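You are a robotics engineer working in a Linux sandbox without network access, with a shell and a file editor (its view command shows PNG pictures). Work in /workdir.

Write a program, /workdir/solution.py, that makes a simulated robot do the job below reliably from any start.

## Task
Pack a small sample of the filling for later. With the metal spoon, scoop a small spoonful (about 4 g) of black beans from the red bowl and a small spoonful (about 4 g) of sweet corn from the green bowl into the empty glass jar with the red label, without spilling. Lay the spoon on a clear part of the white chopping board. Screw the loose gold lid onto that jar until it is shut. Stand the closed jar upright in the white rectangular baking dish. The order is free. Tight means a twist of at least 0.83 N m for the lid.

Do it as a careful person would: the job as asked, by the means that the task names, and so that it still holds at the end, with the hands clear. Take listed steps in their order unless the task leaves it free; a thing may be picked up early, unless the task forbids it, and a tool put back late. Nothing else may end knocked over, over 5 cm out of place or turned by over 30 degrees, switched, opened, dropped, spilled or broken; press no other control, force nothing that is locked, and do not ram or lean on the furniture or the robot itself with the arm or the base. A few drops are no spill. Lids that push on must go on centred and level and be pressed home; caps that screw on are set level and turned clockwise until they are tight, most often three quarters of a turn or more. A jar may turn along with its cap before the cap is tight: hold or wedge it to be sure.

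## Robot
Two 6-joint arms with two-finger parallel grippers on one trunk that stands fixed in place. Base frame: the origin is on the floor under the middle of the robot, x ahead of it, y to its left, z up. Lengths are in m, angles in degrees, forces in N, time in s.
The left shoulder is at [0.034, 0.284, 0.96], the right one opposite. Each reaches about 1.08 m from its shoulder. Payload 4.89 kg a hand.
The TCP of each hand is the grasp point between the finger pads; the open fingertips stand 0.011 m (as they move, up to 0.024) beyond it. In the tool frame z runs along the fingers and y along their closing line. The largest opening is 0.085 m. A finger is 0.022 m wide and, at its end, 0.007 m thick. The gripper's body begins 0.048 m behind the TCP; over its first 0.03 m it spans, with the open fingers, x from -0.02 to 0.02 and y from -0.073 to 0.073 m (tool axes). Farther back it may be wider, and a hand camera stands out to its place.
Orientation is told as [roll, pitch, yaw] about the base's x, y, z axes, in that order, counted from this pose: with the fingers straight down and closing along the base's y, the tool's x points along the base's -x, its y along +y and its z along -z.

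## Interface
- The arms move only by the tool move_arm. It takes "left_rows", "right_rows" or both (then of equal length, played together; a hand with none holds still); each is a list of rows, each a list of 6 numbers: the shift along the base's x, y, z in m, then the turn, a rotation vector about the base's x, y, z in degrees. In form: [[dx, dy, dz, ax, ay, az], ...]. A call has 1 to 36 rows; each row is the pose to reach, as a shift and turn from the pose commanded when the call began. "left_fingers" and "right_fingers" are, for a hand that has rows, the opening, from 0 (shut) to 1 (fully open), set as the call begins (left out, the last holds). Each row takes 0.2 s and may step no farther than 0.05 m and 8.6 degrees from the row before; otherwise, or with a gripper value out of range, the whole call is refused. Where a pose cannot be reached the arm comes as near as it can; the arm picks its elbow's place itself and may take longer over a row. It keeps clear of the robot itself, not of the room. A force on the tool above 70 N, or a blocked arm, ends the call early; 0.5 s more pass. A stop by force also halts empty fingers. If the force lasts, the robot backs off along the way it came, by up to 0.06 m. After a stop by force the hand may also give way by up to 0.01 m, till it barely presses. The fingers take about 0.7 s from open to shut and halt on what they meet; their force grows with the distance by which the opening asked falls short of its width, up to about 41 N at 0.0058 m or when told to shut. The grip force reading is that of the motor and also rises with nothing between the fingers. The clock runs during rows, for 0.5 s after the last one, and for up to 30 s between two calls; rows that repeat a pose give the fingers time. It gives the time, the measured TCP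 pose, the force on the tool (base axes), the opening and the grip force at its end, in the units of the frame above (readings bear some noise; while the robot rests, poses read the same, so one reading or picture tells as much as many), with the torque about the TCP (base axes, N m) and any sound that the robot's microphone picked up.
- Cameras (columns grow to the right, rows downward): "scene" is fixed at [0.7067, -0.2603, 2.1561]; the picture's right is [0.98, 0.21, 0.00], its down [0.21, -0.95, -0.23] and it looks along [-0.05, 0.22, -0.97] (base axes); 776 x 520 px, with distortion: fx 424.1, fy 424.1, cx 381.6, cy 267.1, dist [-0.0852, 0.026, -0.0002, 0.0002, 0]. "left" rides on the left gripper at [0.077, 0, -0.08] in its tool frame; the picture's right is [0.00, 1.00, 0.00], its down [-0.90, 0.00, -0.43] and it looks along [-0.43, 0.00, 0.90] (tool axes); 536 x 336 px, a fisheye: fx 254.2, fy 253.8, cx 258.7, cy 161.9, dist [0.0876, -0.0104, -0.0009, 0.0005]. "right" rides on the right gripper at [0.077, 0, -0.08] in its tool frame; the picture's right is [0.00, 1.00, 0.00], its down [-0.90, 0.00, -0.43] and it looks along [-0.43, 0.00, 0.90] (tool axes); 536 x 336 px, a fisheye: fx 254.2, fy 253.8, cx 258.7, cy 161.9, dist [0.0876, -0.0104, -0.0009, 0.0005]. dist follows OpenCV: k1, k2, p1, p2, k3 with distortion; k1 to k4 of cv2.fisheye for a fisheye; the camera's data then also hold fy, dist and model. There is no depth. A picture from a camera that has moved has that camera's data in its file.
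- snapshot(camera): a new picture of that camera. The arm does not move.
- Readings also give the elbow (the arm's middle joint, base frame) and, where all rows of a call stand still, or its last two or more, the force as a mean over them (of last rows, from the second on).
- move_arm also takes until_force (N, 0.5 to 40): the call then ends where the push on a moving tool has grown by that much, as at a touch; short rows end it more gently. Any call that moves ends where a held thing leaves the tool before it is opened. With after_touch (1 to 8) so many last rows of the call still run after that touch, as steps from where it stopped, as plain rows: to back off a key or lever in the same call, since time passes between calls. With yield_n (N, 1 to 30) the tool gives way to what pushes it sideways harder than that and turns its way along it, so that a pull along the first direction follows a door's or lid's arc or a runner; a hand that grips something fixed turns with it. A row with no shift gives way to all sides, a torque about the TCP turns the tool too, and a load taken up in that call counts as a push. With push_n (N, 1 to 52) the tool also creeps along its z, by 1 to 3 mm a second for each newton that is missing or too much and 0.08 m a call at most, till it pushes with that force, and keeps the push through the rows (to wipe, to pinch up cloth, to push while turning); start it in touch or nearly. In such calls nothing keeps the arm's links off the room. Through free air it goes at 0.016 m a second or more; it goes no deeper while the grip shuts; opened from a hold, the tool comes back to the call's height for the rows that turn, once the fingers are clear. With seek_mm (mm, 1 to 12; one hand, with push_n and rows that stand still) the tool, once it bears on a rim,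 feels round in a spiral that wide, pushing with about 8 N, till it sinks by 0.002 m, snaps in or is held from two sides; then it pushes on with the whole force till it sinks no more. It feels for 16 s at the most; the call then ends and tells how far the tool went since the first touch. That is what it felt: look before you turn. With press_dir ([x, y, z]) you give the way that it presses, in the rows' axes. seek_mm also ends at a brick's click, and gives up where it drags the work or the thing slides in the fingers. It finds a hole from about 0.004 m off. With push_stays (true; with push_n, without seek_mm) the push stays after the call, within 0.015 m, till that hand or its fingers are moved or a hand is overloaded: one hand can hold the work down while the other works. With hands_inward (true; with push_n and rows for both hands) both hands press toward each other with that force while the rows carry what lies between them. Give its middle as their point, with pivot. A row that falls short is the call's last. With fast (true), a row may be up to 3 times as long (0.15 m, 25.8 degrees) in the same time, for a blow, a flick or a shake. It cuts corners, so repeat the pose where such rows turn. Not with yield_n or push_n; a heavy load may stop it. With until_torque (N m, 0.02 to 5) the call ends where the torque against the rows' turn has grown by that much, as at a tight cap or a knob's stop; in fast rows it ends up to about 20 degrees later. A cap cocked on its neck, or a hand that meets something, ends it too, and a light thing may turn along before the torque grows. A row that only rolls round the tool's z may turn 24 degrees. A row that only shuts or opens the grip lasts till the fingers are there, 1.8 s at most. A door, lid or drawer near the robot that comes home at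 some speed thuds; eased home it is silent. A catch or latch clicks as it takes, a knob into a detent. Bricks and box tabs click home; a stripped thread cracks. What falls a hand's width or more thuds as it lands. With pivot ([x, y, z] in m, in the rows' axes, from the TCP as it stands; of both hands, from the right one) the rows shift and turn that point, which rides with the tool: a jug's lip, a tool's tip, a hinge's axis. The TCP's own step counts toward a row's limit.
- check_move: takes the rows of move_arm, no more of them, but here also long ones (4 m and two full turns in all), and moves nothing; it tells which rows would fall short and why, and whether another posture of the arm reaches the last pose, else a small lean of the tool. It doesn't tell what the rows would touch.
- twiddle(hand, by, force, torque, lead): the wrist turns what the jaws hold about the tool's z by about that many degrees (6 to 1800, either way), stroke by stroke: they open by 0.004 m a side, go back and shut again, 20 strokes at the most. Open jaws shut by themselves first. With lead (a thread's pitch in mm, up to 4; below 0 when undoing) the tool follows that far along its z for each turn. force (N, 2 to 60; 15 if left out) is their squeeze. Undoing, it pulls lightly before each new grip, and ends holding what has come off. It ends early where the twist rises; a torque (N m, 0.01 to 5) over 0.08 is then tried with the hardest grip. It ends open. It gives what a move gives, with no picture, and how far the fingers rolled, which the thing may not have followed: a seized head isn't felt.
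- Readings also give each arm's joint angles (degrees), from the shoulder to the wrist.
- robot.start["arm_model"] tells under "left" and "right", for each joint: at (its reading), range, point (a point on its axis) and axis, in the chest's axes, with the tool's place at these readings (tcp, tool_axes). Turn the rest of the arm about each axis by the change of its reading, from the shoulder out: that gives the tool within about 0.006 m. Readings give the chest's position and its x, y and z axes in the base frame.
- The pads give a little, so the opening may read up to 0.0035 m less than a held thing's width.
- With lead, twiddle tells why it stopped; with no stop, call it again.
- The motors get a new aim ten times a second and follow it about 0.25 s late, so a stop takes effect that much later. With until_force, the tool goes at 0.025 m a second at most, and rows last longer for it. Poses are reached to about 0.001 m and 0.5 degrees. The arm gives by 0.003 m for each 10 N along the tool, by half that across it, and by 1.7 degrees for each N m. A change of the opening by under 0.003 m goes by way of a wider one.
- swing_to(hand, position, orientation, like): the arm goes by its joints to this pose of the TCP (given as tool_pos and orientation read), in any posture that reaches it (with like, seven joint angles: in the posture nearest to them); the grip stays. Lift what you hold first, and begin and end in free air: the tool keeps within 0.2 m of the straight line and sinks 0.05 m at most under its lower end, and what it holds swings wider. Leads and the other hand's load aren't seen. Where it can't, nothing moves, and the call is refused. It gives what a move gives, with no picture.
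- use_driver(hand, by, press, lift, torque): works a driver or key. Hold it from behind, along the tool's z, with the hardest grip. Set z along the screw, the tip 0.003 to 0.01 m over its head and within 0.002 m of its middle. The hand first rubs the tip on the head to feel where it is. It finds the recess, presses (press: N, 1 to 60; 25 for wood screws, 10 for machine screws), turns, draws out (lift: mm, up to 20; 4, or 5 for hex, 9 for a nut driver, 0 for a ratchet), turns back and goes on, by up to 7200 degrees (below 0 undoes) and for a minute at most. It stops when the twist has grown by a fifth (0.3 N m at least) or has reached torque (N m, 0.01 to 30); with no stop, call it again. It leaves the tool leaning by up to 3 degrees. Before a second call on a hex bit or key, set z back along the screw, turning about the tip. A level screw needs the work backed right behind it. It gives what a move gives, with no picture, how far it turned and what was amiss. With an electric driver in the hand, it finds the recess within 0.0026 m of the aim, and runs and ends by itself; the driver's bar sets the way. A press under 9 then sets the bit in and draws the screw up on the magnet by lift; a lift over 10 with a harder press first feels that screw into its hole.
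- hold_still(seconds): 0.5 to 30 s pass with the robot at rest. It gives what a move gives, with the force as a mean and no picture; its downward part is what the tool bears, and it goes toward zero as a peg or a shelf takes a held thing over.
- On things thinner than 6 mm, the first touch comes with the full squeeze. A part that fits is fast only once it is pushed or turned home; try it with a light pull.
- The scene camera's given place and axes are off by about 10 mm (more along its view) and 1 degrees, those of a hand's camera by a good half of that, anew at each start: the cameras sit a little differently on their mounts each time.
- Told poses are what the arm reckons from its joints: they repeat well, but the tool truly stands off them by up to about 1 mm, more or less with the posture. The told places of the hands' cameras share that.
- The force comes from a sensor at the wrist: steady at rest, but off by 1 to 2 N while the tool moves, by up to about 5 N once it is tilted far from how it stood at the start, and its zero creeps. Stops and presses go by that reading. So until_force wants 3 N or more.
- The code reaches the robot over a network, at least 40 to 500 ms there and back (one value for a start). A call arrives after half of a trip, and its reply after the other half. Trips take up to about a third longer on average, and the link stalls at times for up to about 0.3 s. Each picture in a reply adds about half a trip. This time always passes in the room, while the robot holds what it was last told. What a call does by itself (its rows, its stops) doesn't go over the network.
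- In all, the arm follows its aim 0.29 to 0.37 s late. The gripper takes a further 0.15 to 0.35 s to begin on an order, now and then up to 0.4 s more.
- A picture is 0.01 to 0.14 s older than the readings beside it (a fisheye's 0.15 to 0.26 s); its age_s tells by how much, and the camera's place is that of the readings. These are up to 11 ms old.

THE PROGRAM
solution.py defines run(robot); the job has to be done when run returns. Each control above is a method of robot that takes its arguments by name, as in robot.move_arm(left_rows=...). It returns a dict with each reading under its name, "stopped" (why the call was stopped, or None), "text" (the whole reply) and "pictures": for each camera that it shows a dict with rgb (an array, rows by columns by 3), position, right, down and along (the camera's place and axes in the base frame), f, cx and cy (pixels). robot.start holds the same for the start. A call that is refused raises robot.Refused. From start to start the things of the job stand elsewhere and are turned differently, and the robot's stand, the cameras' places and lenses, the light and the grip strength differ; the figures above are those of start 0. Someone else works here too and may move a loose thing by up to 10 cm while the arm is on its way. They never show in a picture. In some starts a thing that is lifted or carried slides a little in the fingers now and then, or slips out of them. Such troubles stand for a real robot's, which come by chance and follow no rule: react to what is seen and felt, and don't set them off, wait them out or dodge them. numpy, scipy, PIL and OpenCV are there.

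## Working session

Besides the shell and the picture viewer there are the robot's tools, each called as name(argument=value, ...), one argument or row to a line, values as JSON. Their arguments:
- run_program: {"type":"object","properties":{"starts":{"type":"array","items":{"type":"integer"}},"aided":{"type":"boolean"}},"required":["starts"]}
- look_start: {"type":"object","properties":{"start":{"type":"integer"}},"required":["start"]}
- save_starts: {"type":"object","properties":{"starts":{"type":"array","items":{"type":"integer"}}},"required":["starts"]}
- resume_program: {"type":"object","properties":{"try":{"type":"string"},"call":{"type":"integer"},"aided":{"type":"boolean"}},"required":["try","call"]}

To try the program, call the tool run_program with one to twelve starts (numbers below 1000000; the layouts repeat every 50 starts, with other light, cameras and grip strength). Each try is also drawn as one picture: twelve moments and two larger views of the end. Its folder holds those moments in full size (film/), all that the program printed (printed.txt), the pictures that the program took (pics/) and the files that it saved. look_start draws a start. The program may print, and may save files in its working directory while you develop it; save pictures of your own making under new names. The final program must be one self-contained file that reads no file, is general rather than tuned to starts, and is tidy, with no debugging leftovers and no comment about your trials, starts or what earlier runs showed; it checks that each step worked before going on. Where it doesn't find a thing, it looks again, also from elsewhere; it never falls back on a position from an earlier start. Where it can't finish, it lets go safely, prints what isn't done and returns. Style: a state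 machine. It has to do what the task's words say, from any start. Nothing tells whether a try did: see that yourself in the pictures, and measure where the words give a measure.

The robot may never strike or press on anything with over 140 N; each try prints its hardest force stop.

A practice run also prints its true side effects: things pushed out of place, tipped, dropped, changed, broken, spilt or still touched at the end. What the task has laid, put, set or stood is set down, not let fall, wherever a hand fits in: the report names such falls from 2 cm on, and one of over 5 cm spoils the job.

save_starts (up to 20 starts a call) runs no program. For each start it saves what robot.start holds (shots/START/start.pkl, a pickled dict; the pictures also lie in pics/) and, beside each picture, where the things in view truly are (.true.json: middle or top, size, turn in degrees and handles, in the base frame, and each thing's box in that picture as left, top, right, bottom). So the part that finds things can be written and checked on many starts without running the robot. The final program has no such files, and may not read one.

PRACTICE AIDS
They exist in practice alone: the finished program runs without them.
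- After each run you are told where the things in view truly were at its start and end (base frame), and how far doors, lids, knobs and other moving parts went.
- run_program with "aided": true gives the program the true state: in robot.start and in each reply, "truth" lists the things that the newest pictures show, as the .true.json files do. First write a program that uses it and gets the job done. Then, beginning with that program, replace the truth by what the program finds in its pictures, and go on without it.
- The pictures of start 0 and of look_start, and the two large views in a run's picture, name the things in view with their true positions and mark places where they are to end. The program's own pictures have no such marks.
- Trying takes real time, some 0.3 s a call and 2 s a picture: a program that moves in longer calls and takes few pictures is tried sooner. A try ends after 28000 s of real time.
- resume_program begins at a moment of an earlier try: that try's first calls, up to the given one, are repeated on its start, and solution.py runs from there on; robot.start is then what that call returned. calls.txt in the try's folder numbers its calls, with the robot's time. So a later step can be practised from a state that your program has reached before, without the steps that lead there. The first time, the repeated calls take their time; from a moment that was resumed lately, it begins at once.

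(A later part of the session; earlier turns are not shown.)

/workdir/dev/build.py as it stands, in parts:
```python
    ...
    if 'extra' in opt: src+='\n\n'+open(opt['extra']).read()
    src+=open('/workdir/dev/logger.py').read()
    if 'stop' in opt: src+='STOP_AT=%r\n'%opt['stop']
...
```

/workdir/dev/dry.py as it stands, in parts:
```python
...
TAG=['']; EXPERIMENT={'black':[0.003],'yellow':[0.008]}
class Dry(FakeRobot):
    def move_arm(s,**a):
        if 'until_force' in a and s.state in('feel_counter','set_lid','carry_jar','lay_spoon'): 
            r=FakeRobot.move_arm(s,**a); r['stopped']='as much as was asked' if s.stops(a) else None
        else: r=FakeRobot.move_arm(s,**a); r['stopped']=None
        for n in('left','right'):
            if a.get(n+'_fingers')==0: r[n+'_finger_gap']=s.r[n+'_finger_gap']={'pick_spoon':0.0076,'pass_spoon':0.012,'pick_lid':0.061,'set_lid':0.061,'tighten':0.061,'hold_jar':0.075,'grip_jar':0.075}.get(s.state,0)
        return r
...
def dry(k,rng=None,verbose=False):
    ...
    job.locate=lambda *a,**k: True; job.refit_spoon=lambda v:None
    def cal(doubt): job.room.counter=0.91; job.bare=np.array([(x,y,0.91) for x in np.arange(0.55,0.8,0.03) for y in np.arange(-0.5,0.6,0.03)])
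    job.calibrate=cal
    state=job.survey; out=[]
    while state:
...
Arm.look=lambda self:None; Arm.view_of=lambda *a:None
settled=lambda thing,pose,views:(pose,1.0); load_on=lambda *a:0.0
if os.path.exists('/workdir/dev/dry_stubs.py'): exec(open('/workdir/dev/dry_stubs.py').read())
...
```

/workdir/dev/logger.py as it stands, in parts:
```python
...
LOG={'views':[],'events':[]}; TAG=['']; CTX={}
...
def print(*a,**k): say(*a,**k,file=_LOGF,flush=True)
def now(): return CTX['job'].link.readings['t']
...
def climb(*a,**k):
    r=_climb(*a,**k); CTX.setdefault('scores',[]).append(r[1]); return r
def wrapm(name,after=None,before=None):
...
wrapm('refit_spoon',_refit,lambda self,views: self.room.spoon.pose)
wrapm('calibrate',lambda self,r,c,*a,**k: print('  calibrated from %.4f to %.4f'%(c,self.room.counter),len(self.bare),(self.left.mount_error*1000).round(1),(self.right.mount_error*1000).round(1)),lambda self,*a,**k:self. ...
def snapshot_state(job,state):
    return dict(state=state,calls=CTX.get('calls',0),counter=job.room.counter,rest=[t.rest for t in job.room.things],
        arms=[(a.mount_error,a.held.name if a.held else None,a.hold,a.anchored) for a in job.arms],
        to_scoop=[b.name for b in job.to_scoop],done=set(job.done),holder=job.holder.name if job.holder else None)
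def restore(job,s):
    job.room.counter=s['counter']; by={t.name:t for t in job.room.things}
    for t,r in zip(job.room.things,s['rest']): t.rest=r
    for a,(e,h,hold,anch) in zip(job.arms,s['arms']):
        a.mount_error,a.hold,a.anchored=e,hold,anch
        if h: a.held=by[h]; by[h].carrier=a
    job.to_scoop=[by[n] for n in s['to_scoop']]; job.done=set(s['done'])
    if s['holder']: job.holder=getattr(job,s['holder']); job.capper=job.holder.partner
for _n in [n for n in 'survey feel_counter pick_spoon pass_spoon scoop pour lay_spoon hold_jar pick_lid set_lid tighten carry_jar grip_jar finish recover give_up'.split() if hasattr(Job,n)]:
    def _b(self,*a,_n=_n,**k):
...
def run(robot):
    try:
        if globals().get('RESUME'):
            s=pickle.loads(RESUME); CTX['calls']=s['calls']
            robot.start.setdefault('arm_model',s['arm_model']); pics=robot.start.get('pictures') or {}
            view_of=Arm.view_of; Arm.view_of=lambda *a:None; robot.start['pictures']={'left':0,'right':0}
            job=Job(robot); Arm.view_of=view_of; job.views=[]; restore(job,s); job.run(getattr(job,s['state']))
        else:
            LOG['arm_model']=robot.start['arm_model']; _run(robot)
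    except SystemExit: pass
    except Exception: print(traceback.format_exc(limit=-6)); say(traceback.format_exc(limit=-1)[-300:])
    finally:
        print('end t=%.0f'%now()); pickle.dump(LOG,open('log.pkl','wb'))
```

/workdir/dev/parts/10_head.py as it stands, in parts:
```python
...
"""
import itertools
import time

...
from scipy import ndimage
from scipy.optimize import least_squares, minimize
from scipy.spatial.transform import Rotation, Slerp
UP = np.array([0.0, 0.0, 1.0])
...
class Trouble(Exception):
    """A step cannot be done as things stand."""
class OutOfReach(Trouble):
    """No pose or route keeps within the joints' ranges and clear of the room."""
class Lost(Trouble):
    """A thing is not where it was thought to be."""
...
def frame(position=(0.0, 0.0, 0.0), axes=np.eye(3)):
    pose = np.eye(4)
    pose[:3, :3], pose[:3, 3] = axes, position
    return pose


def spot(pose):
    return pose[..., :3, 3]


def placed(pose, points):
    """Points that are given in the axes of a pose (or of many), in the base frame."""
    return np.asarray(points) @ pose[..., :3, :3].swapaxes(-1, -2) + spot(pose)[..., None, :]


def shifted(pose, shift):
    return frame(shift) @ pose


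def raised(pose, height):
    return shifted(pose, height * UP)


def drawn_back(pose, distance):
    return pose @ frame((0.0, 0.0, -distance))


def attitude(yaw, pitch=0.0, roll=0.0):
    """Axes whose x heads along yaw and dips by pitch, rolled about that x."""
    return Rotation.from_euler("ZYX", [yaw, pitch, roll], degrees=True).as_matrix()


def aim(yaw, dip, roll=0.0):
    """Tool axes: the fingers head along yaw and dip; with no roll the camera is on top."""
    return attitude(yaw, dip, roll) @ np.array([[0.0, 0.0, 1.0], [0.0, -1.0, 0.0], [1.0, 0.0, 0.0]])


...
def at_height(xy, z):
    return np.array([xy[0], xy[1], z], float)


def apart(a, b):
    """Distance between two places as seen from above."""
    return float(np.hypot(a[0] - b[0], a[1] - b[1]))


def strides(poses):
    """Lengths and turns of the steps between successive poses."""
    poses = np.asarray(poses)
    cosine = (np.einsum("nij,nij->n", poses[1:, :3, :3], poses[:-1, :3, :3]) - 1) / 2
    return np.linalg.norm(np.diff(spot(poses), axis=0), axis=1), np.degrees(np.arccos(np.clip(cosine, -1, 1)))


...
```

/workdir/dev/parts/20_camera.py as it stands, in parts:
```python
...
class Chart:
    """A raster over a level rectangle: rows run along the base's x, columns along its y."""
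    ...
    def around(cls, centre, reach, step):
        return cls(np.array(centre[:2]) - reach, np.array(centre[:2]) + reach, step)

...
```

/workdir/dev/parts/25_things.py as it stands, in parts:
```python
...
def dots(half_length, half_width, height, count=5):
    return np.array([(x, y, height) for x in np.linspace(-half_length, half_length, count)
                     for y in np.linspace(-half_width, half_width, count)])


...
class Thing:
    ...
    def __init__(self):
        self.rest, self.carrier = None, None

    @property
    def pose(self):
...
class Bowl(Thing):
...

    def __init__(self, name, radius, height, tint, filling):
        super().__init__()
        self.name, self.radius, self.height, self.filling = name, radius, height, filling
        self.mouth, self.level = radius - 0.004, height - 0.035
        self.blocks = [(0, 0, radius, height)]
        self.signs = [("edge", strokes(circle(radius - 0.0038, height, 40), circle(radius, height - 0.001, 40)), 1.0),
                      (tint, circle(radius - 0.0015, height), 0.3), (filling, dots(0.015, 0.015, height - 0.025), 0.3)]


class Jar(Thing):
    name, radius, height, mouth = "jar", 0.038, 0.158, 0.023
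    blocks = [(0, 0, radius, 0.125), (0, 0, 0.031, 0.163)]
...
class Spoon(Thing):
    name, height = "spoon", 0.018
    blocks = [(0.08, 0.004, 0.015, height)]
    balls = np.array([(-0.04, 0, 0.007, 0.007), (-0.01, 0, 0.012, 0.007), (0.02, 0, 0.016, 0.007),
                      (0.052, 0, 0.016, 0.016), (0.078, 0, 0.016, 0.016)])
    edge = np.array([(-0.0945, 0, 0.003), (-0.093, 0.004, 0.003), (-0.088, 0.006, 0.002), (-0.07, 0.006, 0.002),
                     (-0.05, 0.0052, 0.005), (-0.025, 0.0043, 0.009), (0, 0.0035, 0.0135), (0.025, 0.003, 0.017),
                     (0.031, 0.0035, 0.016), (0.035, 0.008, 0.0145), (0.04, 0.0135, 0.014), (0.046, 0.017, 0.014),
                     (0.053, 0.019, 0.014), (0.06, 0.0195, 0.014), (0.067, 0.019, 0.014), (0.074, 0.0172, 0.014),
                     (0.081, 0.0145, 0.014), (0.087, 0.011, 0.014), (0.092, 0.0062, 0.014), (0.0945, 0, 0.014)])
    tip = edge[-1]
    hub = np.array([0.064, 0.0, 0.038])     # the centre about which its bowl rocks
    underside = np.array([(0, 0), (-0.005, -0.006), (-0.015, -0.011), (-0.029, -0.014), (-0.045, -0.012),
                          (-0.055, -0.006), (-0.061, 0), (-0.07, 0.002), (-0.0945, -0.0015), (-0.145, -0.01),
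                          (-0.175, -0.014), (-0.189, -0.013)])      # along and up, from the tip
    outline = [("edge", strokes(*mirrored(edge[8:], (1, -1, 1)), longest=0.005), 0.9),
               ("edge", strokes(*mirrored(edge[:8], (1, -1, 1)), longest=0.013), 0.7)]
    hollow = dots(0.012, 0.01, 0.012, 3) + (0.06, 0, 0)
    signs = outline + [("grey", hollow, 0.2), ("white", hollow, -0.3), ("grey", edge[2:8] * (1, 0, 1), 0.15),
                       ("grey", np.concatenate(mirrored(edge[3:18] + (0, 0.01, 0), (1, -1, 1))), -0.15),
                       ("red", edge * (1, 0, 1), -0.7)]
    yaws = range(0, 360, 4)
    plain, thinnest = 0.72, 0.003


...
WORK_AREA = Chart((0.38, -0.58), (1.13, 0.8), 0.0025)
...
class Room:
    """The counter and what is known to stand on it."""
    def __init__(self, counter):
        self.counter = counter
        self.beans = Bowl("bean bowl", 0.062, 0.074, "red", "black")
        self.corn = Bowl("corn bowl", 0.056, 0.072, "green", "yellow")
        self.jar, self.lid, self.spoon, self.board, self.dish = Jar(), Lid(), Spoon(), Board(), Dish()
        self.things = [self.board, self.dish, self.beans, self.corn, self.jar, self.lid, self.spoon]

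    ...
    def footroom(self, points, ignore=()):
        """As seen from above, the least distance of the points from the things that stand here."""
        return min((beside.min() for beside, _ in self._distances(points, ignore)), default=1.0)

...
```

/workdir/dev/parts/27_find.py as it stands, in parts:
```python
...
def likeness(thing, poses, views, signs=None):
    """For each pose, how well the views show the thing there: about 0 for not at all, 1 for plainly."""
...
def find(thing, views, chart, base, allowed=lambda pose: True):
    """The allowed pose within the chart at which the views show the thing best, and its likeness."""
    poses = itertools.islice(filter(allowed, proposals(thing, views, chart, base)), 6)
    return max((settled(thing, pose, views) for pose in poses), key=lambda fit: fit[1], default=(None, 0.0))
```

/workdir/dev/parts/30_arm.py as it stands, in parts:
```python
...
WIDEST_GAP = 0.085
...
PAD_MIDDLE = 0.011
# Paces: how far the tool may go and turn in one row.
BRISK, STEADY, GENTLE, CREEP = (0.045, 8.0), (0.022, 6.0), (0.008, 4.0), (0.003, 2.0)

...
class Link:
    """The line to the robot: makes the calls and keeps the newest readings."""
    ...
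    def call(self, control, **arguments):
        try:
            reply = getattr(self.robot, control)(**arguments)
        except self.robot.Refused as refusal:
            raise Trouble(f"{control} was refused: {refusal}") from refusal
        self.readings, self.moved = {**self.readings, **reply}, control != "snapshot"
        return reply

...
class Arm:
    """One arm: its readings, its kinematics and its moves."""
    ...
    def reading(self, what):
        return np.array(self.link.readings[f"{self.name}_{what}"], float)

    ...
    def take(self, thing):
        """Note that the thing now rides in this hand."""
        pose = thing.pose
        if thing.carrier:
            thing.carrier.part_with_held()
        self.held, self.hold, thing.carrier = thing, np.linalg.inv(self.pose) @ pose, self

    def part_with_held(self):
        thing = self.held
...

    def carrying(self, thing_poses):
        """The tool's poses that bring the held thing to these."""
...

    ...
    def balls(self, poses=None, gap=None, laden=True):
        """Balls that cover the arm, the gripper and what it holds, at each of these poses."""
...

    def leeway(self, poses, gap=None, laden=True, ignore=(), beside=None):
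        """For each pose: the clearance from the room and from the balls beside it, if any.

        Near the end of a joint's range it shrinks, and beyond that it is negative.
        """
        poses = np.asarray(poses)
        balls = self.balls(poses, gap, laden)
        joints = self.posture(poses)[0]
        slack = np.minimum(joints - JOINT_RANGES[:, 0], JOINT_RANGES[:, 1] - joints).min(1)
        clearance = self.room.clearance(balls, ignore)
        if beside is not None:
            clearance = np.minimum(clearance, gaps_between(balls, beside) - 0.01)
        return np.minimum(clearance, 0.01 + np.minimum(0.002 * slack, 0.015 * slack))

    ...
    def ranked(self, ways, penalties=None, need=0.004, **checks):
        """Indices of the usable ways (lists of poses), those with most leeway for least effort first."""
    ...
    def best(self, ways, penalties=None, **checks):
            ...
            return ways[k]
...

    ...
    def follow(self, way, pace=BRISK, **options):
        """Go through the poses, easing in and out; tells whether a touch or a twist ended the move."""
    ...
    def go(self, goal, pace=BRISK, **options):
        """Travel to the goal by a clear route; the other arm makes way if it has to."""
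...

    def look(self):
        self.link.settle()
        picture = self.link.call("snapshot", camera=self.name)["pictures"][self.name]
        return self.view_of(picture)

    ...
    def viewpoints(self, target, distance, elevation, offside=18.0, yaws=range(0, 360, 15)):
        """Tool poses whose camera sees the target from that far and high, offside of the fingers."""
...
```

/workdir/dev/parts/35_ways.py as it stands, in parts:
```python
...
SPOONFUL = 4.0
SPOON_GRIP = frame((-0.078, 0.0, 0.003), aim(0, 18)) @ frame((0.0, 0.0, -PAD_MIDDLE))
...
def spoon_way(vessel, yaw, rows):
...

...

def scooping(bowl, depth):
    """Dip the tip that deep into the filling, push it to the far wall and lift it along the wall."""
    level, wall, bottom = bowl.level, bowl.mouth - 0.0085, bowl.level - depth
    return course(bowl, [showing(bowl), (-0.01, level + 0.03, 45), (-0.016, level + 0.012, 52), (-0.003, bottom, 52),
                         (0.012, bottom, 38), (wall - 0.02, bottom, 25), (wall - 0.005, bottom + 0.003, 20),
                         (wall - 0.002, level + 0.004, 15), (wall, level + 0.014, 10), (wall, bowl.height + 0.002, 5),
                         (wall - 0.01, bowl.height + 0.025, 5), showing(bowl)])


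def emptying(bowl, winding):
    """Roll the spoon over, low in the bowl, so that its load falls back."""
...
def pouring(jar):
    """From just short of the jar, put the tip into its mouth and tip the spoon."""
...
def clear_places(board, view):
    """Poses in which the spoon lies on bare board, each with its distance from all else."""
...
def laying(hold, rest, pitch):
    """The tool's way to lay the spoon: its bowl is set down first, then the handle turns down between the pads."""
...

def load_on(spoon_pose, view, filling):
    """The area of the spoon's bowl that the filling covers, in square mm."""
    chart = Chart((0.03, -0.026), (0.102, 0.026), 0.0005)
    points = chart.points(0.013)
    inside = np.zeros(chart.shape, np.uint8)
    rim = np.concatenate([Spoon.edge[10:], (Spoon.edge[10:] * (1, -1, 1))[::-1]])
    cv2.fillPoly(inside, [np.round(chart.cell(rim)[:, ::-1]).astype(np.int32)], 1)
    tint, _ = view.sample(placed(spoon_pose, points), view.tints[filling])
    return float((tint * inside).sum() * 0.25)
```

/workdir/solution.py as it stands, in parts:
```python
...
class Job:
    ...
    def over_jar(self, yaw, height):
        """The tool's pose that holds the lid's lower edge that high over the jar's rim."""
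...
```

```bash
cd /workdir; cat > dev/parts/40_job.py <<'EOF'
# ---------------------------------------------------------------- the job

USUAL_COUNTER = 0.9
# Where the left hand looks at the counter from: x, y, height, yaw, dip.  The right hand mirrors it.
TOUR = [(0.58, 0.42, 0.33, 180, 90), (0.62, 0.36, 0.27, 270, 60), (0.78, 0.32, 0.31, 290, 55),
        (0.62, 0.24, 0.27, 80, 72)]
HOVER = 0.07                            # height of the last look before a grasp from above
SPOON_PICK, LID_PICK = 0.026, 0.0225    # the TCP's height over the thing's foot in these grasps
TIGHT = 1.05                            # N m: the twist to which the lid is turned
STEPS = ("beans in the jar", "corn in the jar", "spoon on the board", "lid tight", "jar in the dish")


class Job:
    """The state machine.  Each state is a method that does and checks one step and returns the next state."""

    def __init__(self, robot):
        self.link, self.room = Link(robot), Room(USUAL_COUNTER)
        self.left, self.right = self.arms = [Arm(self.link, name, self.room) for name in ("left", "right")]
        self.left.partner, self.right.partner = self.right, self.left
        self.bare = None                # places at which the counter was seen to be bare
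        self.to_scoop = [self.room.beans, self.room.corn]
        self.lid_on = False
        self.done = set()
        self.trouble = None

    def run(self, state):
        setbacks = collections.Counter()
        while state:
            try:
                state = state()
            except Trouble as trouble:
                print(f"{state.__name__}: {trouble}")
                self.trouble = trouble
                setbacks[state.__name__] += 1
                state = self.recover if max(setbacks.values()) <= 4 else self.give_up

    def next_step(self):
        """The state that goes on from how things stand."""
        spoon = self.room.spoon
        if self.bare is None:
            return self.survey
        if "spoon on the board" not in self.done:
            if spoon.carrier is not self.right:
                return self.pass_spoon if spoon.carrier else self.pick_spoon
            return self.lay_spoon if not self.to_scoop else self.pour if spoon.level_only else self.scoop
        if "lid tight" not in self.done:
            return self.hold_jar
        return self.carry_jar if self.room.jar.carrier else self.grip_jar

    # -- looking

    def tour(self, shift=(0.0, 0.0, 0.0), turn=0.0):
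        """Pictures of the whole counter, from the hands that are free."""
        views = []
        for (x, y, height, yaw, dip), arm in itertools.product(TOUR, self.arms):
            place = np.array([x, arm.side * y, self.room.counter + height]) + shift
            with contextlib.suppress(OutOfReach):
                if not arm.held:
                    arm.go(frame(place, aim(arm.side * (yaw + turn), dip)))
                    views.append(arm.look())
        return views

    def view_from(self, arm, target, distance, elevation, offside=15.0):
        ways = [[pose] for pose in arm.viewpoints(target, distance, elevation, offside)]
        arm.go(arm.best(ways, need=0.012, beside=arm.fixed_beside())[0])
        return arm.look()

    def locate(self, thing, views, chart):
        """Find the thing in the views; tells whether it was seen."""
        base = self.room.counter + thing.base

        def allowed(pose):
            return thing.base > 0 or self.room.footroom(spot(pose), (thing,)) > 0

        fits = [find(thing, views, chart, base, allowed)]
        if thing.rest is not None:
            fits.append(settled(thing, frame(at_height(thing.place, base), attitude(thing.yaw)), views))
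        pose, score = max(fits, key=lambda fit: fit[1])
        if score >= thing.plain:
            thing.rest = pose
        return score >= thing.plain

    def sight(self, thing, views):
        """Find the thing again near its last place; tells how far it has moved."""
        before = thing.place
        if not self.locate(thing, views, Chart.around(before, 0.13, 0.0025)):
            raise Lost(thing, "is not to be seen at its place")
        return apart(before, thing.place)

    def search(self, thing):
        """Look for a thing round its last place, and then all over the counter, from ever other sides."""
        if thing.rest is not None:
            thing.rest = frame(at_height(thing.place, self.room.counter + thing.base), attitude(thing.yaw))
            views = []
            for arm, elevation in itertools.product(self.arms, (75, 55)):
                with contextlib.suppress(OutOfReach):
                    if not arm.held:
                        views.append(self.view_from(arm, thing.place + thing.height / 2 * UP, 0.34, elevation))
                        if self.locate(thing, views, Chart.around(thing.place, 0.2, 0.0025)):
                            return
        for shift, turn in (((0.0, 0.0, 0.0), 0), ((0.05, 0.08, -0.02), 25), ((-0.03, -0.08, 0.0), -25)):
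            views = self.tour(shift, turn)
            if views and self.locate(thing, views, WORK_AREA):
                return
        raise Trouble(f"the {thing.name} is nowhere to be seen")

    def refit_spoon(self, views):
        """Find how the spoon sits in the hand: it may have slid, or turned about the pads."""
        spoon = self.room.spoon
        arm = spoon.carrier
        pads = arm.pose @ frame(PAD_MIDDLE * UP)
        turned = np.array([pads @ frame(axes=attitude(0, pitch)) @ np.linalg.inv(pads) @ spoon.pose
                           for pitch in np.arange(-24, 24.1, 0.75)])
        slides = np.array([frame((x, y, 0.0)) for x in np.arange(-0.014, 0.0141, 0.002) for y in (-0.0015, 0, 0.0015)])
        guesses = (turned[:, None] @ slides).reshape(-1, 4, 4)

        def score(poses):
            return likeness(spoon, poses, views, spoon.outline)

        moves = np.diag([0.001, 0.0007, 0.001, 0.0, 0.7, 0.5])[[0, 1, 2, 4, 5]]
        pose, likeliest = climb(score, guesses[score(guesses).argmax()], moves, rounds=2)
        if likeliest < 0.5:
            raise Trouble("the spoon is not to be seen in the hand")
        arm.hold = np.linalg.inv(arm.pose) @ pose

    def survey(self):
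        """Look the counter over, calibrate the cameras on it and find the things."""
        room = self.room
        views = [arm.look() for arm in self.arms] + self.tour()
        errors, room.counter, bare = calibrate(views, room.counter)
        for arm in self.arms:
            arm.mount_error = errors[arm.name]
        for thing in [thing for thing in room.things if not self.locate(thing, views, WORK_AREA)]:
            self.search(thing)
        self.bare = bare
        return self.pick_spoon

    # -- taking and setting down

    def pick_way(self, arm, thing, height, yaws, gap):
        """Where the hand hovers over a flat thing and where it grasps it; the first yaws are the better."""
        grasps = [frame(thing.place + height * UP, aim(yaw, 90)) for yaw in yaws]
        above, _ = arm.best([[raised(grasp, HOVER), raised(grasp, 0.006)] for grasp in grasps],
                            [0.008 * k for k in range(len(grasps))], need=0.003, gap=gap, ignore=(thing,),
                            beside=arm.fixed_beside())
        return above, raised(above, -HOVER)

    def pick(self, arm, thing, way, gap, widths):
        """Take a flat thing from above, after a last look from just over it."""
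        for _ in range(4):
            arm.go(way()[0], gap=gap)
            self.sight(thing, [arm.look()])
            above, grasp = way()
            lengths, turns = strides([arm.pose, above])
            if lengths[0] < 0.008 and turns[0] < 12:
                break
        else:
            raise Trouble(f"the {thing.name} does not stay in place")
        arm.follow([raised(grasp, 0.03)], STEADY)
        if arm.follow([grasp], GENTLE, until_force=7) and arm.pose[2, 3] > grasp[2, 3] + 0.003:
            raise Lost(thing, "or something else is under a finger")
        arm.grip(0.0)
        if not widths[0] < arm.gap < widths[1]:
            raise Lost(thing, "is not squarely between the fingers")
        arm.take(thing)
        arm.follow([raised(grasp, 0.03)], GENTLE)

    def set_down(self, arm, pose):
        """Lower what the hand holds until it stands, near this pose of the tool."""
        arm.go(raised(pose, 0.02), STEADY)
        if not arm.follow([raised(pose, -0.008)], CREEP, until_force=4):
            raise Trouble(f"the {arm.held.name} meets no ground")

    def free_places(self, thing, near, room_needed):
        """Places of bare counter with that much room round them, the nearest first."""
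        places = np.unique(np.round(self.bare[:, :2] / 0.02), axis=0) * 0.02
        places = [at_height(place, self.room.counter) for place in sorted(places, key=lambda place: apart(place, near))]
        return (place for place in places if place[0] > self.bare[:, 0].min() + room_needed / 2
                and self.room.footroom(place, (thing,)) > room_needed)

    # -- the spoon

    def spoon_pick_way(self, arm):
        spoon = self.room.spoon
        return self.pick_way(arm, spoon, SPOON_PICK, [spoon.yaw + turn for turn in (0, -6, 6, -12, 12)], 0.036)

    def take_spoon(self, arm):
        self.pick(arm, self.room.spoon, lambda: self.spoon_pick_way(arm), 0.036, (0.004, 0.013))
        arm.hold = np.linalg.inv(frame(SPOON_PICK * UP, aim(0, 90)))
        self.room.spoon.base, self.room.spoon.level_only = 0.0, False

    def pick_spoon(self):
        try:
            self.spoon_pick_way(self.left)
        except OutOfReach:
            return self.fetch_spoon
        self.take_spoon(self.left)
        return self.pass_spoon

    def fetch_spoon(self):
        """The right hand brings a spoon that lies out of the left hand's reach nearer to it."""
        arm = self.right
        places = itertools.islice(self.free_places(self.room.spoon, (0.6, 0.2), 0.11), 40)
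        ways = [[frame(place + (SPOON_PICK + 0.02) * UP, aim(180, 90))] for place in places]
        goal = raised(arm.best(ways, [0.0001 * k for k in range(len(ways))], gap=0.036)[0], -0.02)
        self.take_spoon(arm)
        arm.go(raised(goal, 0.02), STEADY)
        arm.follow([goal], GENTLE, until_force=5)
        arm.let_go(0.036, HOVER)
        return self.pick_spoon

    def pass_spoon(self):
        """The left hand offers the handle, low over free counter, and the right hand takes it by its end."""
        room, giver, taker = self.room, self.left, self.right
        offers = [frame((x, y, room.counter + height), attitude(yaw, 15)) for height in (0.1, 0.16, 0.22)
                  for x in (0.55, 0.62, 0.69) for y in (0.0, 0.1, 0.2, 0.3, 0.4, 0.5) for yaw in (70, 95)]
        offers = [offers[k] for k in giver.ranked([[giver.carrying(offer)] for offer in offers], need=0.02)]
        risks = [0.1 * offer[2, 3] + 0.01 * apart(spot(offer), room.spoon.place)
                 - 0.3 * min(room.footroom(placed(offer, Spoon.edge)), 0.05) for offer in offers]
        _, grip = taker.best([[drawn_back(offer @ SPOON_GRIP, 0.05), offer @ SPOON_GRIP] for offer in offers], risks,
                             need=0.015, gap=0.04)
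        giver.go(giver.carrying(grip @ np.linalg.inv(SPOON_GRIP)))
        taker.go(drawn_back(room.spoon.pose @ SPOON_GRIP, 0.05), gap=0.04)
        self.refit_spoon([giver.look(), taker.look()])
        grip = room.spoon.pose @ SPOON_GRIP
        taker.follow([drawn_back(grip, 0.04), grip], (0.012, 4.0))
        taker.grip(0.0)
        if not 0.007 < taker.gap < 0.016:
            raise Trouble("the right hand has missed the spoon's handle")
        taker.take(room.spoon)
        giver.let_go(WIDEST_GAP, HOVER)
        return self.next_step()

    def approaches(self, vessel, rows, winding):
        """The yaws, each with the tool's way, at which the spoon can run a course; the best first."""
        arm, yaws = self.right, range(-90, 181, 10)
        ways = [arm.carrying(spoon_way(vessel, yaw, rows[::2])) for yaw in yaws]
        return [(yaws[k], ways[k]) for k in arm.ranked(ways, ignore=(vessel,), need=0.008)
                if arm.winding(ways[k][0]) == winding]

    def take_stations(self, approaches, target, distance):
        """Bring the spoon to the start of a course, and the left camera to where it watches; gives the yaw."""
        for offsets in ((0, -20, 20, -40, 40), (-60, 60, -80, 80, -100, 100)):
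            for yaw, way in approaches:
                posts = self.left.viewpoints(placed(way[0] @ self.right.hold, [target])[0], distance, 56, 18,
                                             [yaw + 180 + offset for offset in offsets])
                swept = self.right.balls(way[::2]).reshape(-1, 4)
                order = self.left.ranked([[post] for post in posts], [0.0004 * abs(offset) for offset in offsets],
                                         beside=swept)
                with contextlib.suppress(OutOfReach):
                    if order:
                        self.right.go(way[0], STEADY if self.room.spoon.level_only else BRISK)
                        self.left.go(posts[order[0]])
                        return yaw
        raise OutOfReach("the spoon finds no way in")

    def inspect(self, vessel):
        """Look at the spoon and at the vessel below it; gives the load and how far the vessel has moved."""
        views = [self.left.look(), self.right.look()]
        self.refit_spoon(views)
        return self.to_scoop[0].weigh(self.room.spoon.pose, views[0]), self.sight(vessel, views)

    def scoop(self):
        """Scoop until the spoon holds what the jar lacks; a load that is too large goes back."""
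        bowl, jar, spoon, arm = self.to_scoop[0], self.room.jar, self.room.spoon, self.right
        approaches = []
        for winding in arm.winding(arm.pose) * np.array([1, -1]):
            if self.approaches(jar, pouring(jar), winding):
                approaches += self.approaches(bowl, np.concatenate([scooping(bowl), emptying(bowl, winding)]), winding)
        yaw = self.take_stations(approaches, (0.07, 0.0, 0.012), 0.14)
        _, moved = self.inspect(bowl)
        for attempt in range(10):
            if moved > 0.015:
                return self.scoop
            arm.follow(arm.carrying(spoon_way(bowl, yaw, scooping(bowl))), SCOOPING)
            load, moved = self.inspect(bowl)
            excess = bowl.given + load - SPOONFUL
            if abs(excess) < 0.8 + 0.1 * attempt:
                spoon.level_only = True
                return self.pour
            bowl.depth = float(np.clip(bowl.depth - 0.0007 * np.clip(excess, -4, 4), -0.004, 0.016))
            if excess > 0:
                arm.follow(arm.carrying(spoon_way(bowl, yaw, emptying(bowl, arm.winding(arm.pose)))), STEADY)
        raise Trouble(f"no spoonful of the right size comes out of the {bowl.name}")

    def pour(self):
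        bowl, jar, spoon, arm = self.to_scoop[0], self.room.jar, self.room.spoon, self.right
        yaw = self.take_stations(self.approaches(jar, pouring(jar), arm.winding(arm.pose)), (0.085, 0.0, 0.0), 0.165)
        load, moved = self.inspect(jar)
        if moved > 0.015:
            return self.pour
        way = arm.carrying(spoon_way(jar, yaw, pouring(jar)))
        arm.follow(way, GENTLE)
        arm.follow(way[::-1], STEADY)
        left_over, _ = self.inspect(jar)
        spoon.level_only = False
        TAG[0] = "in jar"
        self.view_from(self.left, jar.place + jar.height * UP, 0.13, 90, 22)
        self.done.add(STEPS[0] if bowl is self.room.beans else STEPS[1])
        self.to_scoop.pop(0)
        return self.next_step()

    def lay_spoon(self):
        board, spoon, arm = self.room.board, self.room.spoon, self.right
        view = self.view_from(self.left, board.place, 0.4, 58)
        self.sight(board, [view])
        self.left.rest()
        places = sorted(clear_places(board, view), key=lambda place: apart(spot(place[0]), arm.base) - 10 * place[1])
        options = [(rest, margin, pitch) for rest, margin in places[:150] for pitch in (14, 22, 30)]
        ways = [laying(arm.hold, rest, pitch) for rest, _, pitch in options]
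        order = arm.ranked([way[:2] + [raised(way[-1], 0.02)] for way in ways],
                           [0.0003 * pitch - min(margin, 0.03) for _, margin, pitch in options],
                           need=0.015, laden=False, gap=0.04)
        if not order:
            raise OutOfReach("no clear part of the board is within reach")
        way, rest = ways[order[0]], options[order[0]][0]
        arm.go(way[0])
        arm.follow([raised(way[1], 0.008)], STEADY)
        arm.follow(way[1:], (0.005, 4.0), until_force=8)
        arm.let_go(0.04, 0.05)
        spoon.rest, spoon.base = rest, board.height
        arm.grip(WIDEST_GAP)
        if self.sight(spoon, [self.view_from(arm, spoon.place, 0.24, 65)]) > 0.02:
            return self.pick_spoon
        self.done.add("spoon on the board")
        return self.next_step()

    # -- the lid

    def side_grips(self, dip, rolls):
        """Ways in which a hand closes in on the jar's side."""
        middle = self.room.jar.place + (0.082 + 0.0003 * dip) * UP
        grips = [drawn_back(frame(middle, aim(yaw, dip, roll)), 0.00022 * dip)
                 for yaw in range(-180, 180, 10) for roll in rolls]
        return [[drawn_back(grip, 0.075), drawn_back(grip, 0.035), grip] for grip in grips]

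    def seize_jar(self, arm, way):
        """Grip the jar by this way, after a last look with both cameras; tells whether it was still there."""
        jar, before = self.room.jar, self.room.jar.place
        arm.go(way[0], gap=WIDEST_GAP)
        arm.anchored = True
        views = [self.view_from(arm.partner, jar.place + 0.11 * UP, 0.27, 55, 12), arm.look()]
        arm.anchored = False
        if self.sight(jar, views) > 0.012:
            return False
        arm.follow([shifted(pose, jar.place - before) for pose in way], (0.012, 4.0))
        arm.grip(0.0)
        if not 0.069 < arm.gap < 0.08:
            raise Lost(jar, "is not between the fingers")
        self.sight(jar, [arm.partner.look(), arm.look()])
        arm.take(jar)
        return True

    def lid_pick_way(self):
        return self.pick_way(self.right, self.room.lid, LID_PICK, (180, 225, 135, 270, 90), WIDEST_GAP)

    def hold_jar(self):
        """The left hand holds the jar still, at a place where the right hand can turn the lid on it."""
        jar, holder, capper = self.room.jar, self.left, self.right
        fetching = [] if self.lid_on or capper.held else list(self.lid_pick_way())
        for place in itertools.chain([jar.place], itertools.islice(self.free_places(jar, jar.place, 0.06), 80)):
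            turning = [over_jar(place, yaw, -0.01) for yaw in range(60, 301, 30)]
            if not capper.ranked([turning + [over_jar(place, 300, 0.02)]], ignore=(jar,), need=0.012, laden=False):
                continue
            swept = capper.balls(turning + fetching, gap=0.069, laden=False).reshape(-1, 4) - (0, 0, 0, 0.012)
            shift, ways = place - jar.place, self.side_grips(20, (180,))
            for k in holder.ranked([way + [shifted(way[-1], shift)] for way in ways], need=0.003, gap=WIDEST_GAP,
                                   ignore=(jar,), beside=swept):
                if not self.seize_jar(holder, ways[k]):
                    return self.hold_jar
                if shift.any():
                    holder.follow([raised(holder.pose, 0.015)], GENTLE)
                    self.set_down(holder, shifted(ways[k][-1], shift))
                    holder.part_with_held()
                    self.sight(jar, [self.view_from(capper, jar.place + 0.11 * UP, 0.27, 55, 12), holder.look()])
                    holder.take(jar)
                holder.anchored = True
                return self.tighten if self.lid_on else self.set_lid if capper.held else self.pick_lid
        raise OutOfReach("the hands cannot reach the jar and the lid together")

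    def pick_lid(self):
        self.pick(self.right, self.room.lid, self.lid_pick_way, WIDEST_GAP, (0.055, 0.066))
        TAG[0] = "lid in hand"
        self.right.look()
        return self.set_lid

    def lid_depth(self):
        """How far the held lid has come down over the jar's rim."""
        return over_jar(self.room.jar.place, 0, 0.0)[2, 3] - self.right.pose[2, 3]

    def set_lid(self):
        """Set the lid level on the neck and turn it on by hand until the thread has it."""
        arm, place = self.right, self.room.jar.place
        arm.go(over_jar(place, 270, 0.02), STEADY)
        arm.look(), self.left.look()
        arm.follow([over_jar(place, 270, -0.015)], CREEP, until_force=5)
        print("lid at", self.lid_depth(), arm.reading("force"))
        print(self.link.call("move_arm", right_rows=[[0] * 6], push_n=8, seek_mm=4)["text"][:400])
        print("lid at", self.lid_depth(), arm.reading("force"), spot(arm.pose) - self.room.jar.place)
        for _ in range(3):
            arm.follow([arm.pose @ frame(axes=attitude(60))], (0.01, 8.0), push_n=6, until_torque=TIGHT)
            print("lid at", self.lid_depth(), arm.reading("force"), arm.reading("ft_torque"))
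        arm.part_with_held()
        self.room.lid.rest, self.lid_on = None, True
        return self.tighten

    def tighten(self):
        arm = self.right
        reply = self.link.call("twiddle", hand=arm.name, by=720, force=40, torque=TIGHT, lead=3)
        print(reply["text"][:300], "lid at", self.lid_depth())
        self.done.add("lid tight")
        arm.let_go(WIDEST_GAP, 0.03)
        arm.rest()
        self.left.let_go(WIDEST_GAP, 0.075)
        return self.grip_jar

    # -- the dish

    def into_dish(self, hold):
        """Ways that lower the jar, held like this, to the floor of the dish; and a penalty for each."""
        dish = self.room.dish
        places = placed(dish.pose, [(x, y, dish.floor) for x in (0, -0.04, 0.04) for y in (0, -0.02, 0.02)])
        feet = [frame(place, attitude(yaw)) for place in places for yaw in range(0, 360, 10)]
        return ([[raised(foot, height) @ np.linalg.inv(hold) for height in (dish.height + 0.02, 0.0)] for foot in feet],
                [0.2 * apart(spot(foot), dish.place) for foot in feet])

    def grip_jar(self):
        """Take the jar so that the hand will clear the dish's rim."""
        jar = self.room.jar
        self.sight(self.room.dish, [self.view_from(self.left, self.room.dish.place, 0.38, 58)])
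        for arm, dip in itertools.product(self.arms, (35, 27)):
            ways = self.side_grips(dip, (180,))
            for k in arm.ranked(ways, ignore=(jar,), gap=WIDEST_GAP, need=0.008)[:2]:
                if arm.ranked(*self.into_dish(np.linalg.inv(ways[k][-1]) @ jar.pose), ignore=(jar,), gap=0.075):
                    return self.carry_jar if self.seize_jar(arm, ways[k]) else self.grip_jar
        raise OutOfReach("no hand can bring the jar to the dish")

    def carry_jar(self):
        jar, dish = self.room.jar, self.room.dish
        arm = jar.carrier
        arm.partner.rest()
        arm.follow([raised(arm.pose, 0.015)], GENTLE)
        above, down = arm.best(*self.into_dish(arm.hold), laden=False)
        arm.go(above, STEADY)
        TAG[0] = "over dish"
        arm.look()
        arm.follow([raised(down, 0.02)], GENTLE)
        if not arm.follow([raised(down, -0.008)], CREEP, until_force=4):
            raise Trouble("the jar meets no floor in the dish")
        arm.let_go(WIDEST_GAP, 0.09)
        jar.base = dish.floor
        self.sight(jar, [self.view_from(arm, jar.place + 0.1 * UP, 0.3, 50)])
        self.done.add("jar in the dish")
        arm.rest()
        return None

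    # -- setbacks

    def recover(self):
        """Let go of what stands, back off, and find what has gone astray."""
        trouble = self.trouble
        for arm in self.arms:
            if arm.anchored or not arm.held:
                arm.anchored = False
                arm.let_go(arm.gap + 0.03, 0.06)
                arm.grip(WIDEST_GAP)
        if isinstance(trouble, Lost):
            self.search(trouble.thing)
        return self.next_step()

    def give_up(self):
        print("Not done:", ", ".join(step for step in STEPS if step not in self.done))
        return None


def run(robot):
    job = Job(robot)
    job.run(job.survey)
EOF
python3 - <<'EOF'
s=open('/workdir/dev/parts/10_head.py').read()
s=s.replace("import itertools\n","import collections\nimport contextlib\nimport itertools\n").replace("least_squares, minimize","least_squares")
open('/workdir/dev/parts/10_head.py','w').write(s)
s=open('/workdir/dev/parts/25_things.py').read()
s=s.replace('''        self.rest, self.carrier = None, None
''','''        self.rest, self.carrier = None, None
        self.base = 0.0     # the height, over the counter, of what it stands on
''')
s=s.replace("plain, thinnest = 0.72, 0.003","plain, thinnest = 0.78, 0.003")
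s=s.replace('''    def __init__(self, name, radius, height, tint, filling):
        super().__init__()
        self.name, self.radius, self.height, self.filling = name, radius, height, filling
        self.mouth, self.level = radius - 0.004, height - 0.035
''','''    def __init__(self, name, radius, height, tint, filling, cover):
        super().__init__()
        self.name, self.radius, self.height, self.filling = name, radius, height, filling
        self.cover = cover                  # square mm of the spoon that a gram of the filling hides
        self.mouth, self.level = radius - 0.004, height - 0.035
        self.depth, self.given = 0.005, 0.0  # how deep the next scoop goes; what the jar has had
''')
s=s.replace('''dots(0.015, 0.015, height - 0.025), 0.3)]
''','''dots(0.015, 0.015, height - 0.025), 0.3)]

    def weigh(self, spoon_pose, view):
        return load_on(spoon_pose, view, self.filling) / self.cover
''')
s=s.replace('"red", "black")','"red", "black", 80)').replace('"green", "yellow")','"green", "yellow", 160)')
open('/workdir/dev/parts/25_things.py','w').write(s)
s=open('/workdir/dev/parts/35_ways.py').read()
s=s.replace("def scooping(bowl, depth):","def scooping(bowl):").replace("bowl.level - depth","bowl.level - bowl.depth").replace("Dip the tip that deep into","Dip the tip into")
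s=s.replace("def load_on(",'''def over_jar(place, yaw, height):
    """The tool's pose that holds the lid's lower edge that high over the rim of a jar at this place."""
    return frame(place + (Jar.height + LID_PICK + height) * UP, aim(yaw, 90))


def load_on(''')
open('/workdir/dev/parts/35_ways.py','w').write(s)
s=open('/workdir/dev/parts/30_arm.py').read()
s=s.replace("BRISK, STEADY, GENTLE, CREEP = (0.045, 8.0), (0.022, 6.0), (0.008, 4.0), (0.003, 2.0)","BRISK, STEADY, SCOOPING, GENTLE, CREEP = (0.045, 8.0), (0.022, 7.0), (0.012, 5.0), (0.008, 4.0), (0.003, 2.0)")
s=s.replace('''    def look(self):''','''    def let_go(self, gap, distance):
        """Open the fingers and draw the hand back that far."""
        if self.held:
            self.part_with_held()
        self.grip(min(gap, WIDEST_GAP))
        self.follow([drawn_back(self.pose, distance)], STEADY)

    def look(self):''')
s=s.replace('''    def leeway(self''','''    def fixed_beside(self):
        """The other arm's balls, if it cannot make way."""
        return self.partner.balls()[0] if self.partner.anchored else None

    def leeway(self''')
open('/workdir/dev/parts/30_arm.py','w').write(s)
s=open('/workdir/dev/logger.py').read()
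s=s.replace("wrapm('calibrate',lambda self,r,c,*a,**k: print('  calibrated from %.4f to %.4f'%(c,self.room.counter),len(self.bare),(self.left.mount_error*1000).round(1),(self.right.mount_error*1000).round(1)),lambda self,*a,**k:self.room.counter)",
"""_cal=calibrate
def calibrate(*a):
    r=_cal(*a); print('  calibrated z %.4f'%r[1],len(r[2]),(r[0]['left']*1000).round(1),(r[0]['right']*1000).round(1)); return r
def _insp(self,r,c,vessel):
    b=self.to_scoop[0]; LOG['views'][-2]['tag']='load %s %.4f'%(b.filling,b.depth); print('load %s %s depth %.4f -> %.2f g (%d)'%(vessel.name,b.filling,b.depth,r[0],r[0]*b.cover))
wrapm('inspect',_insp)""")
s=s.replace("holder=job.holder.name if job.holder else None)","bare=job.bare,lid_on=job.lid_on,extra=[{k:v for k,v in t.__dict__.items() if k in('base','level_only','depth','given')} for t in job.room.things])")
s=s.replace("    if s['holder']: job.holder=getattr(job,s['holder']); job.capper=job.holder.partner\n","    job.bare,job.lid_on=s['bare'],s['lid_on']\n    for t,e in zip(job.room.things,s['extra']): t.__dict__.update(e)\n")
s=s.replace("pick_spoon pass_spoon","pick_spoon fetch_spoon pass_spoon")
s=s.replace("""            robot.start.setdefault('arm_model',s['arm_model']); pics=robot.start.get('pictures') or {}
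            view_of=Arm.view_of; Arm.view_of=lambda *a:None; robot.start['pictures']={'left':0,'right':0}
            job=Job(robot); Arm.view_of=view_of; job.views=[]; restore(job,s); job.run(getattr(job,s['state']))""","""            robot.start.setdefault('arm_model',s['arm_model']); LOG['arm_model']=s['arm_model']
            job=Job(robot); restore(job,s); job.run(getattr(job,s['state']))""")
s=s.replace("print('end t=%.0f'%now());","print('end t=%.0f'%now()); say(sorted(CTX['job'].done));")
open('/workdir/dev/logger.py','w').write(s)
s=open('/workdir/dev/dry.py').read()
s=s.replace("""    def cal(doubt): job.room.counter=0.91; job.bare=np.array([(x,y,0.91) for x in np.arange(0.55,0.8,0.03) for y in np.arange(-0.5,0.6,0.03)])
    job.calibrate=cal
""","")
s=s.replace("load_on=lambda *a:0.0","load_on=lambda p,v,f:320 if f=='black' else 640\ncalibrate=lambda *a:({'left':0,'right':0},0.91,np.array([(x,y,0.91) for x in np.arange(0.5,0.8,0.02) for y in np.arange(-0.5,0.6,0.02)]))")
s=s.replace("in('feel_counter','set_lid','carry_jar','lay_spoon')","in('hold_jar','set_lid','carry_jar','lay_spoon')").replace("'pick_spoon':0.0076,","'pick_spoon':0.0076,'fetch_spoon':0.0076,")
open('/workdir/dev/dry.py','w').write(s)
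EOF
cat > dev/dryall.sh <<'EOF'
cd /workdir; (python3 dev/dry.py 0 1 2 3 4 5 6 7 8 9 > /tmp/o1 2>&1 &  python3 dev/dry.py 10 11 12 13 14 15 16 17 18 19 > /tmp/o2 2>&1; wait); cat /tmp/o1 /tmp/o2
EOF
sh dev/dryall.sh | cut -d'|' -f1,4-
```

```text
0 survey 116 | scoop 69 | pour 62 | scoop 46 | pour 87 | lay_spoon 70 | hold_jar 45 | pick_lid 29 | FAIL set_lid: the other arm is in the way
1 survey 116 | scoop 61 | pour 60 | scoop 45 | pour 70 | lay_spoon 70 | hold_jar 42 | pick_lid 31 | FAIL set_lid: the other arm is in the way
2 survey 117 | scoop 64 | pour 69 | scoop 45 | pour 82 | lay_spoon 65 | hold_jar 41 | pick_lid 32 | FAIL set_lid: the other arm is in the way
3 survey 118 | scoop 75 | pour 61 | scoop 48 | pour 72 | lay_spoon 66 | hold_jar 43 | pick_lid 31 | FAIL set_lid: the other arm is in the way
4 survey 117 | scoop 80 | pour 61 | scoop 46 | pour 72 | lay_spoon 62 | hold_jar 41 | pick_lid 31 | FAIL set_lid: the other arm is in the way
5 survey 117 | scoop 65 | pour 70 | scoop 46 | pour 88 | lay_spoon 62 | hold_jar 42 | pick_lid 32 | FAIL set_lid: the other arm is in the way
6 survey 115 | scoop 63 | pour 60 | scoop 49 | pour 70 | lay_spoon 71 | hold_jar 43 | pick_lid 31 | FAIL set_lid: the other arm is in the way
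7 survey 114 | scoop 69 | pour 73 | scoop 50 | pour 64 | lay_spoon 69 | hold_jar 59 | pick_lid 29 | FAIL set_lid: the other arm is in the way
8 survey 113 | FAIL scoop: the spoon finds no way in
9 survey 116 | scoop 70 | pour 59 | scoop 47 | pour 81 | lay_spoon 96 | hold_jar 52 | pick_lid 29 | FAIL set_lid: the other arm is in the way
10 survey 113 | scoop 65 | pour 65 | scoop 47 | pour 78 | lay_spoon 72 | hold_jar 75 | pick_lid 31 | FAIL set_lid: the other arm is in the way
11 survey 115 | scoop 62 | pour 62 | scoop 44 | pour 84 | lay_spoon 67 | hold_jar 42 | pick_lid 31 | FAIL set_lid: the other arm is in the way
12 survey 116 | scoop 67 | pour 71 | scoop 44 | pour 71 | lay_spoon 65 | hold_jar 43 | pick_lid 31 | FAIL set_lid: the other arm is in the way
13 survey 120 | scoop 71 | pour 62 | scoop 52 | pour 74 | lay_spoon 68 | hold_jar 45 | pick_lid 29 | FAIL set_lid: the other arm is in the way
14 survey 112 | scoop 62 | pour 73 | scoop 44 | pour 111 | lay_spoon 70 | hold_jar 44 | pick_lid 31 | FAIL set_lid: the other arm is in the way
15 survey 117 | scoop 68 | pour 65 | scoop 45 | pour 85 | lay_spoon 65 | hold_jar 44 | pick_lid 31 | FAIL set_lid: the other arm is in the way
16 survey 115 | scoop 64 | pour 72 | scoop 46 | pour 75 | lay_spoon 68 | hold_jar 43 | pick_lid 31 | FAIL set_lid: the other arm is in the way
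17 survey 117 | scoop 66 | pour 68 | scoop 49 | pour 58 | lay_spoon 66 | hold_jar 59 | pick_lid 34 | FAIL set_lid: the other arm is in the way
18 survey 117 | scoop 65 | pour 69 | scoop 47 | pour 90 | lay_spoon 61 | hold_jar 41 | pick_lid 32 | FAIL set_lid: the other arm is in the way
19 survey 118 | scoop 68 | pour 58 | scoop 45 | pour 151 | lay_spoon 68 | hold_jar 77 | pick_lid 31 | FAIL set_lid: the other arm is in the way
```

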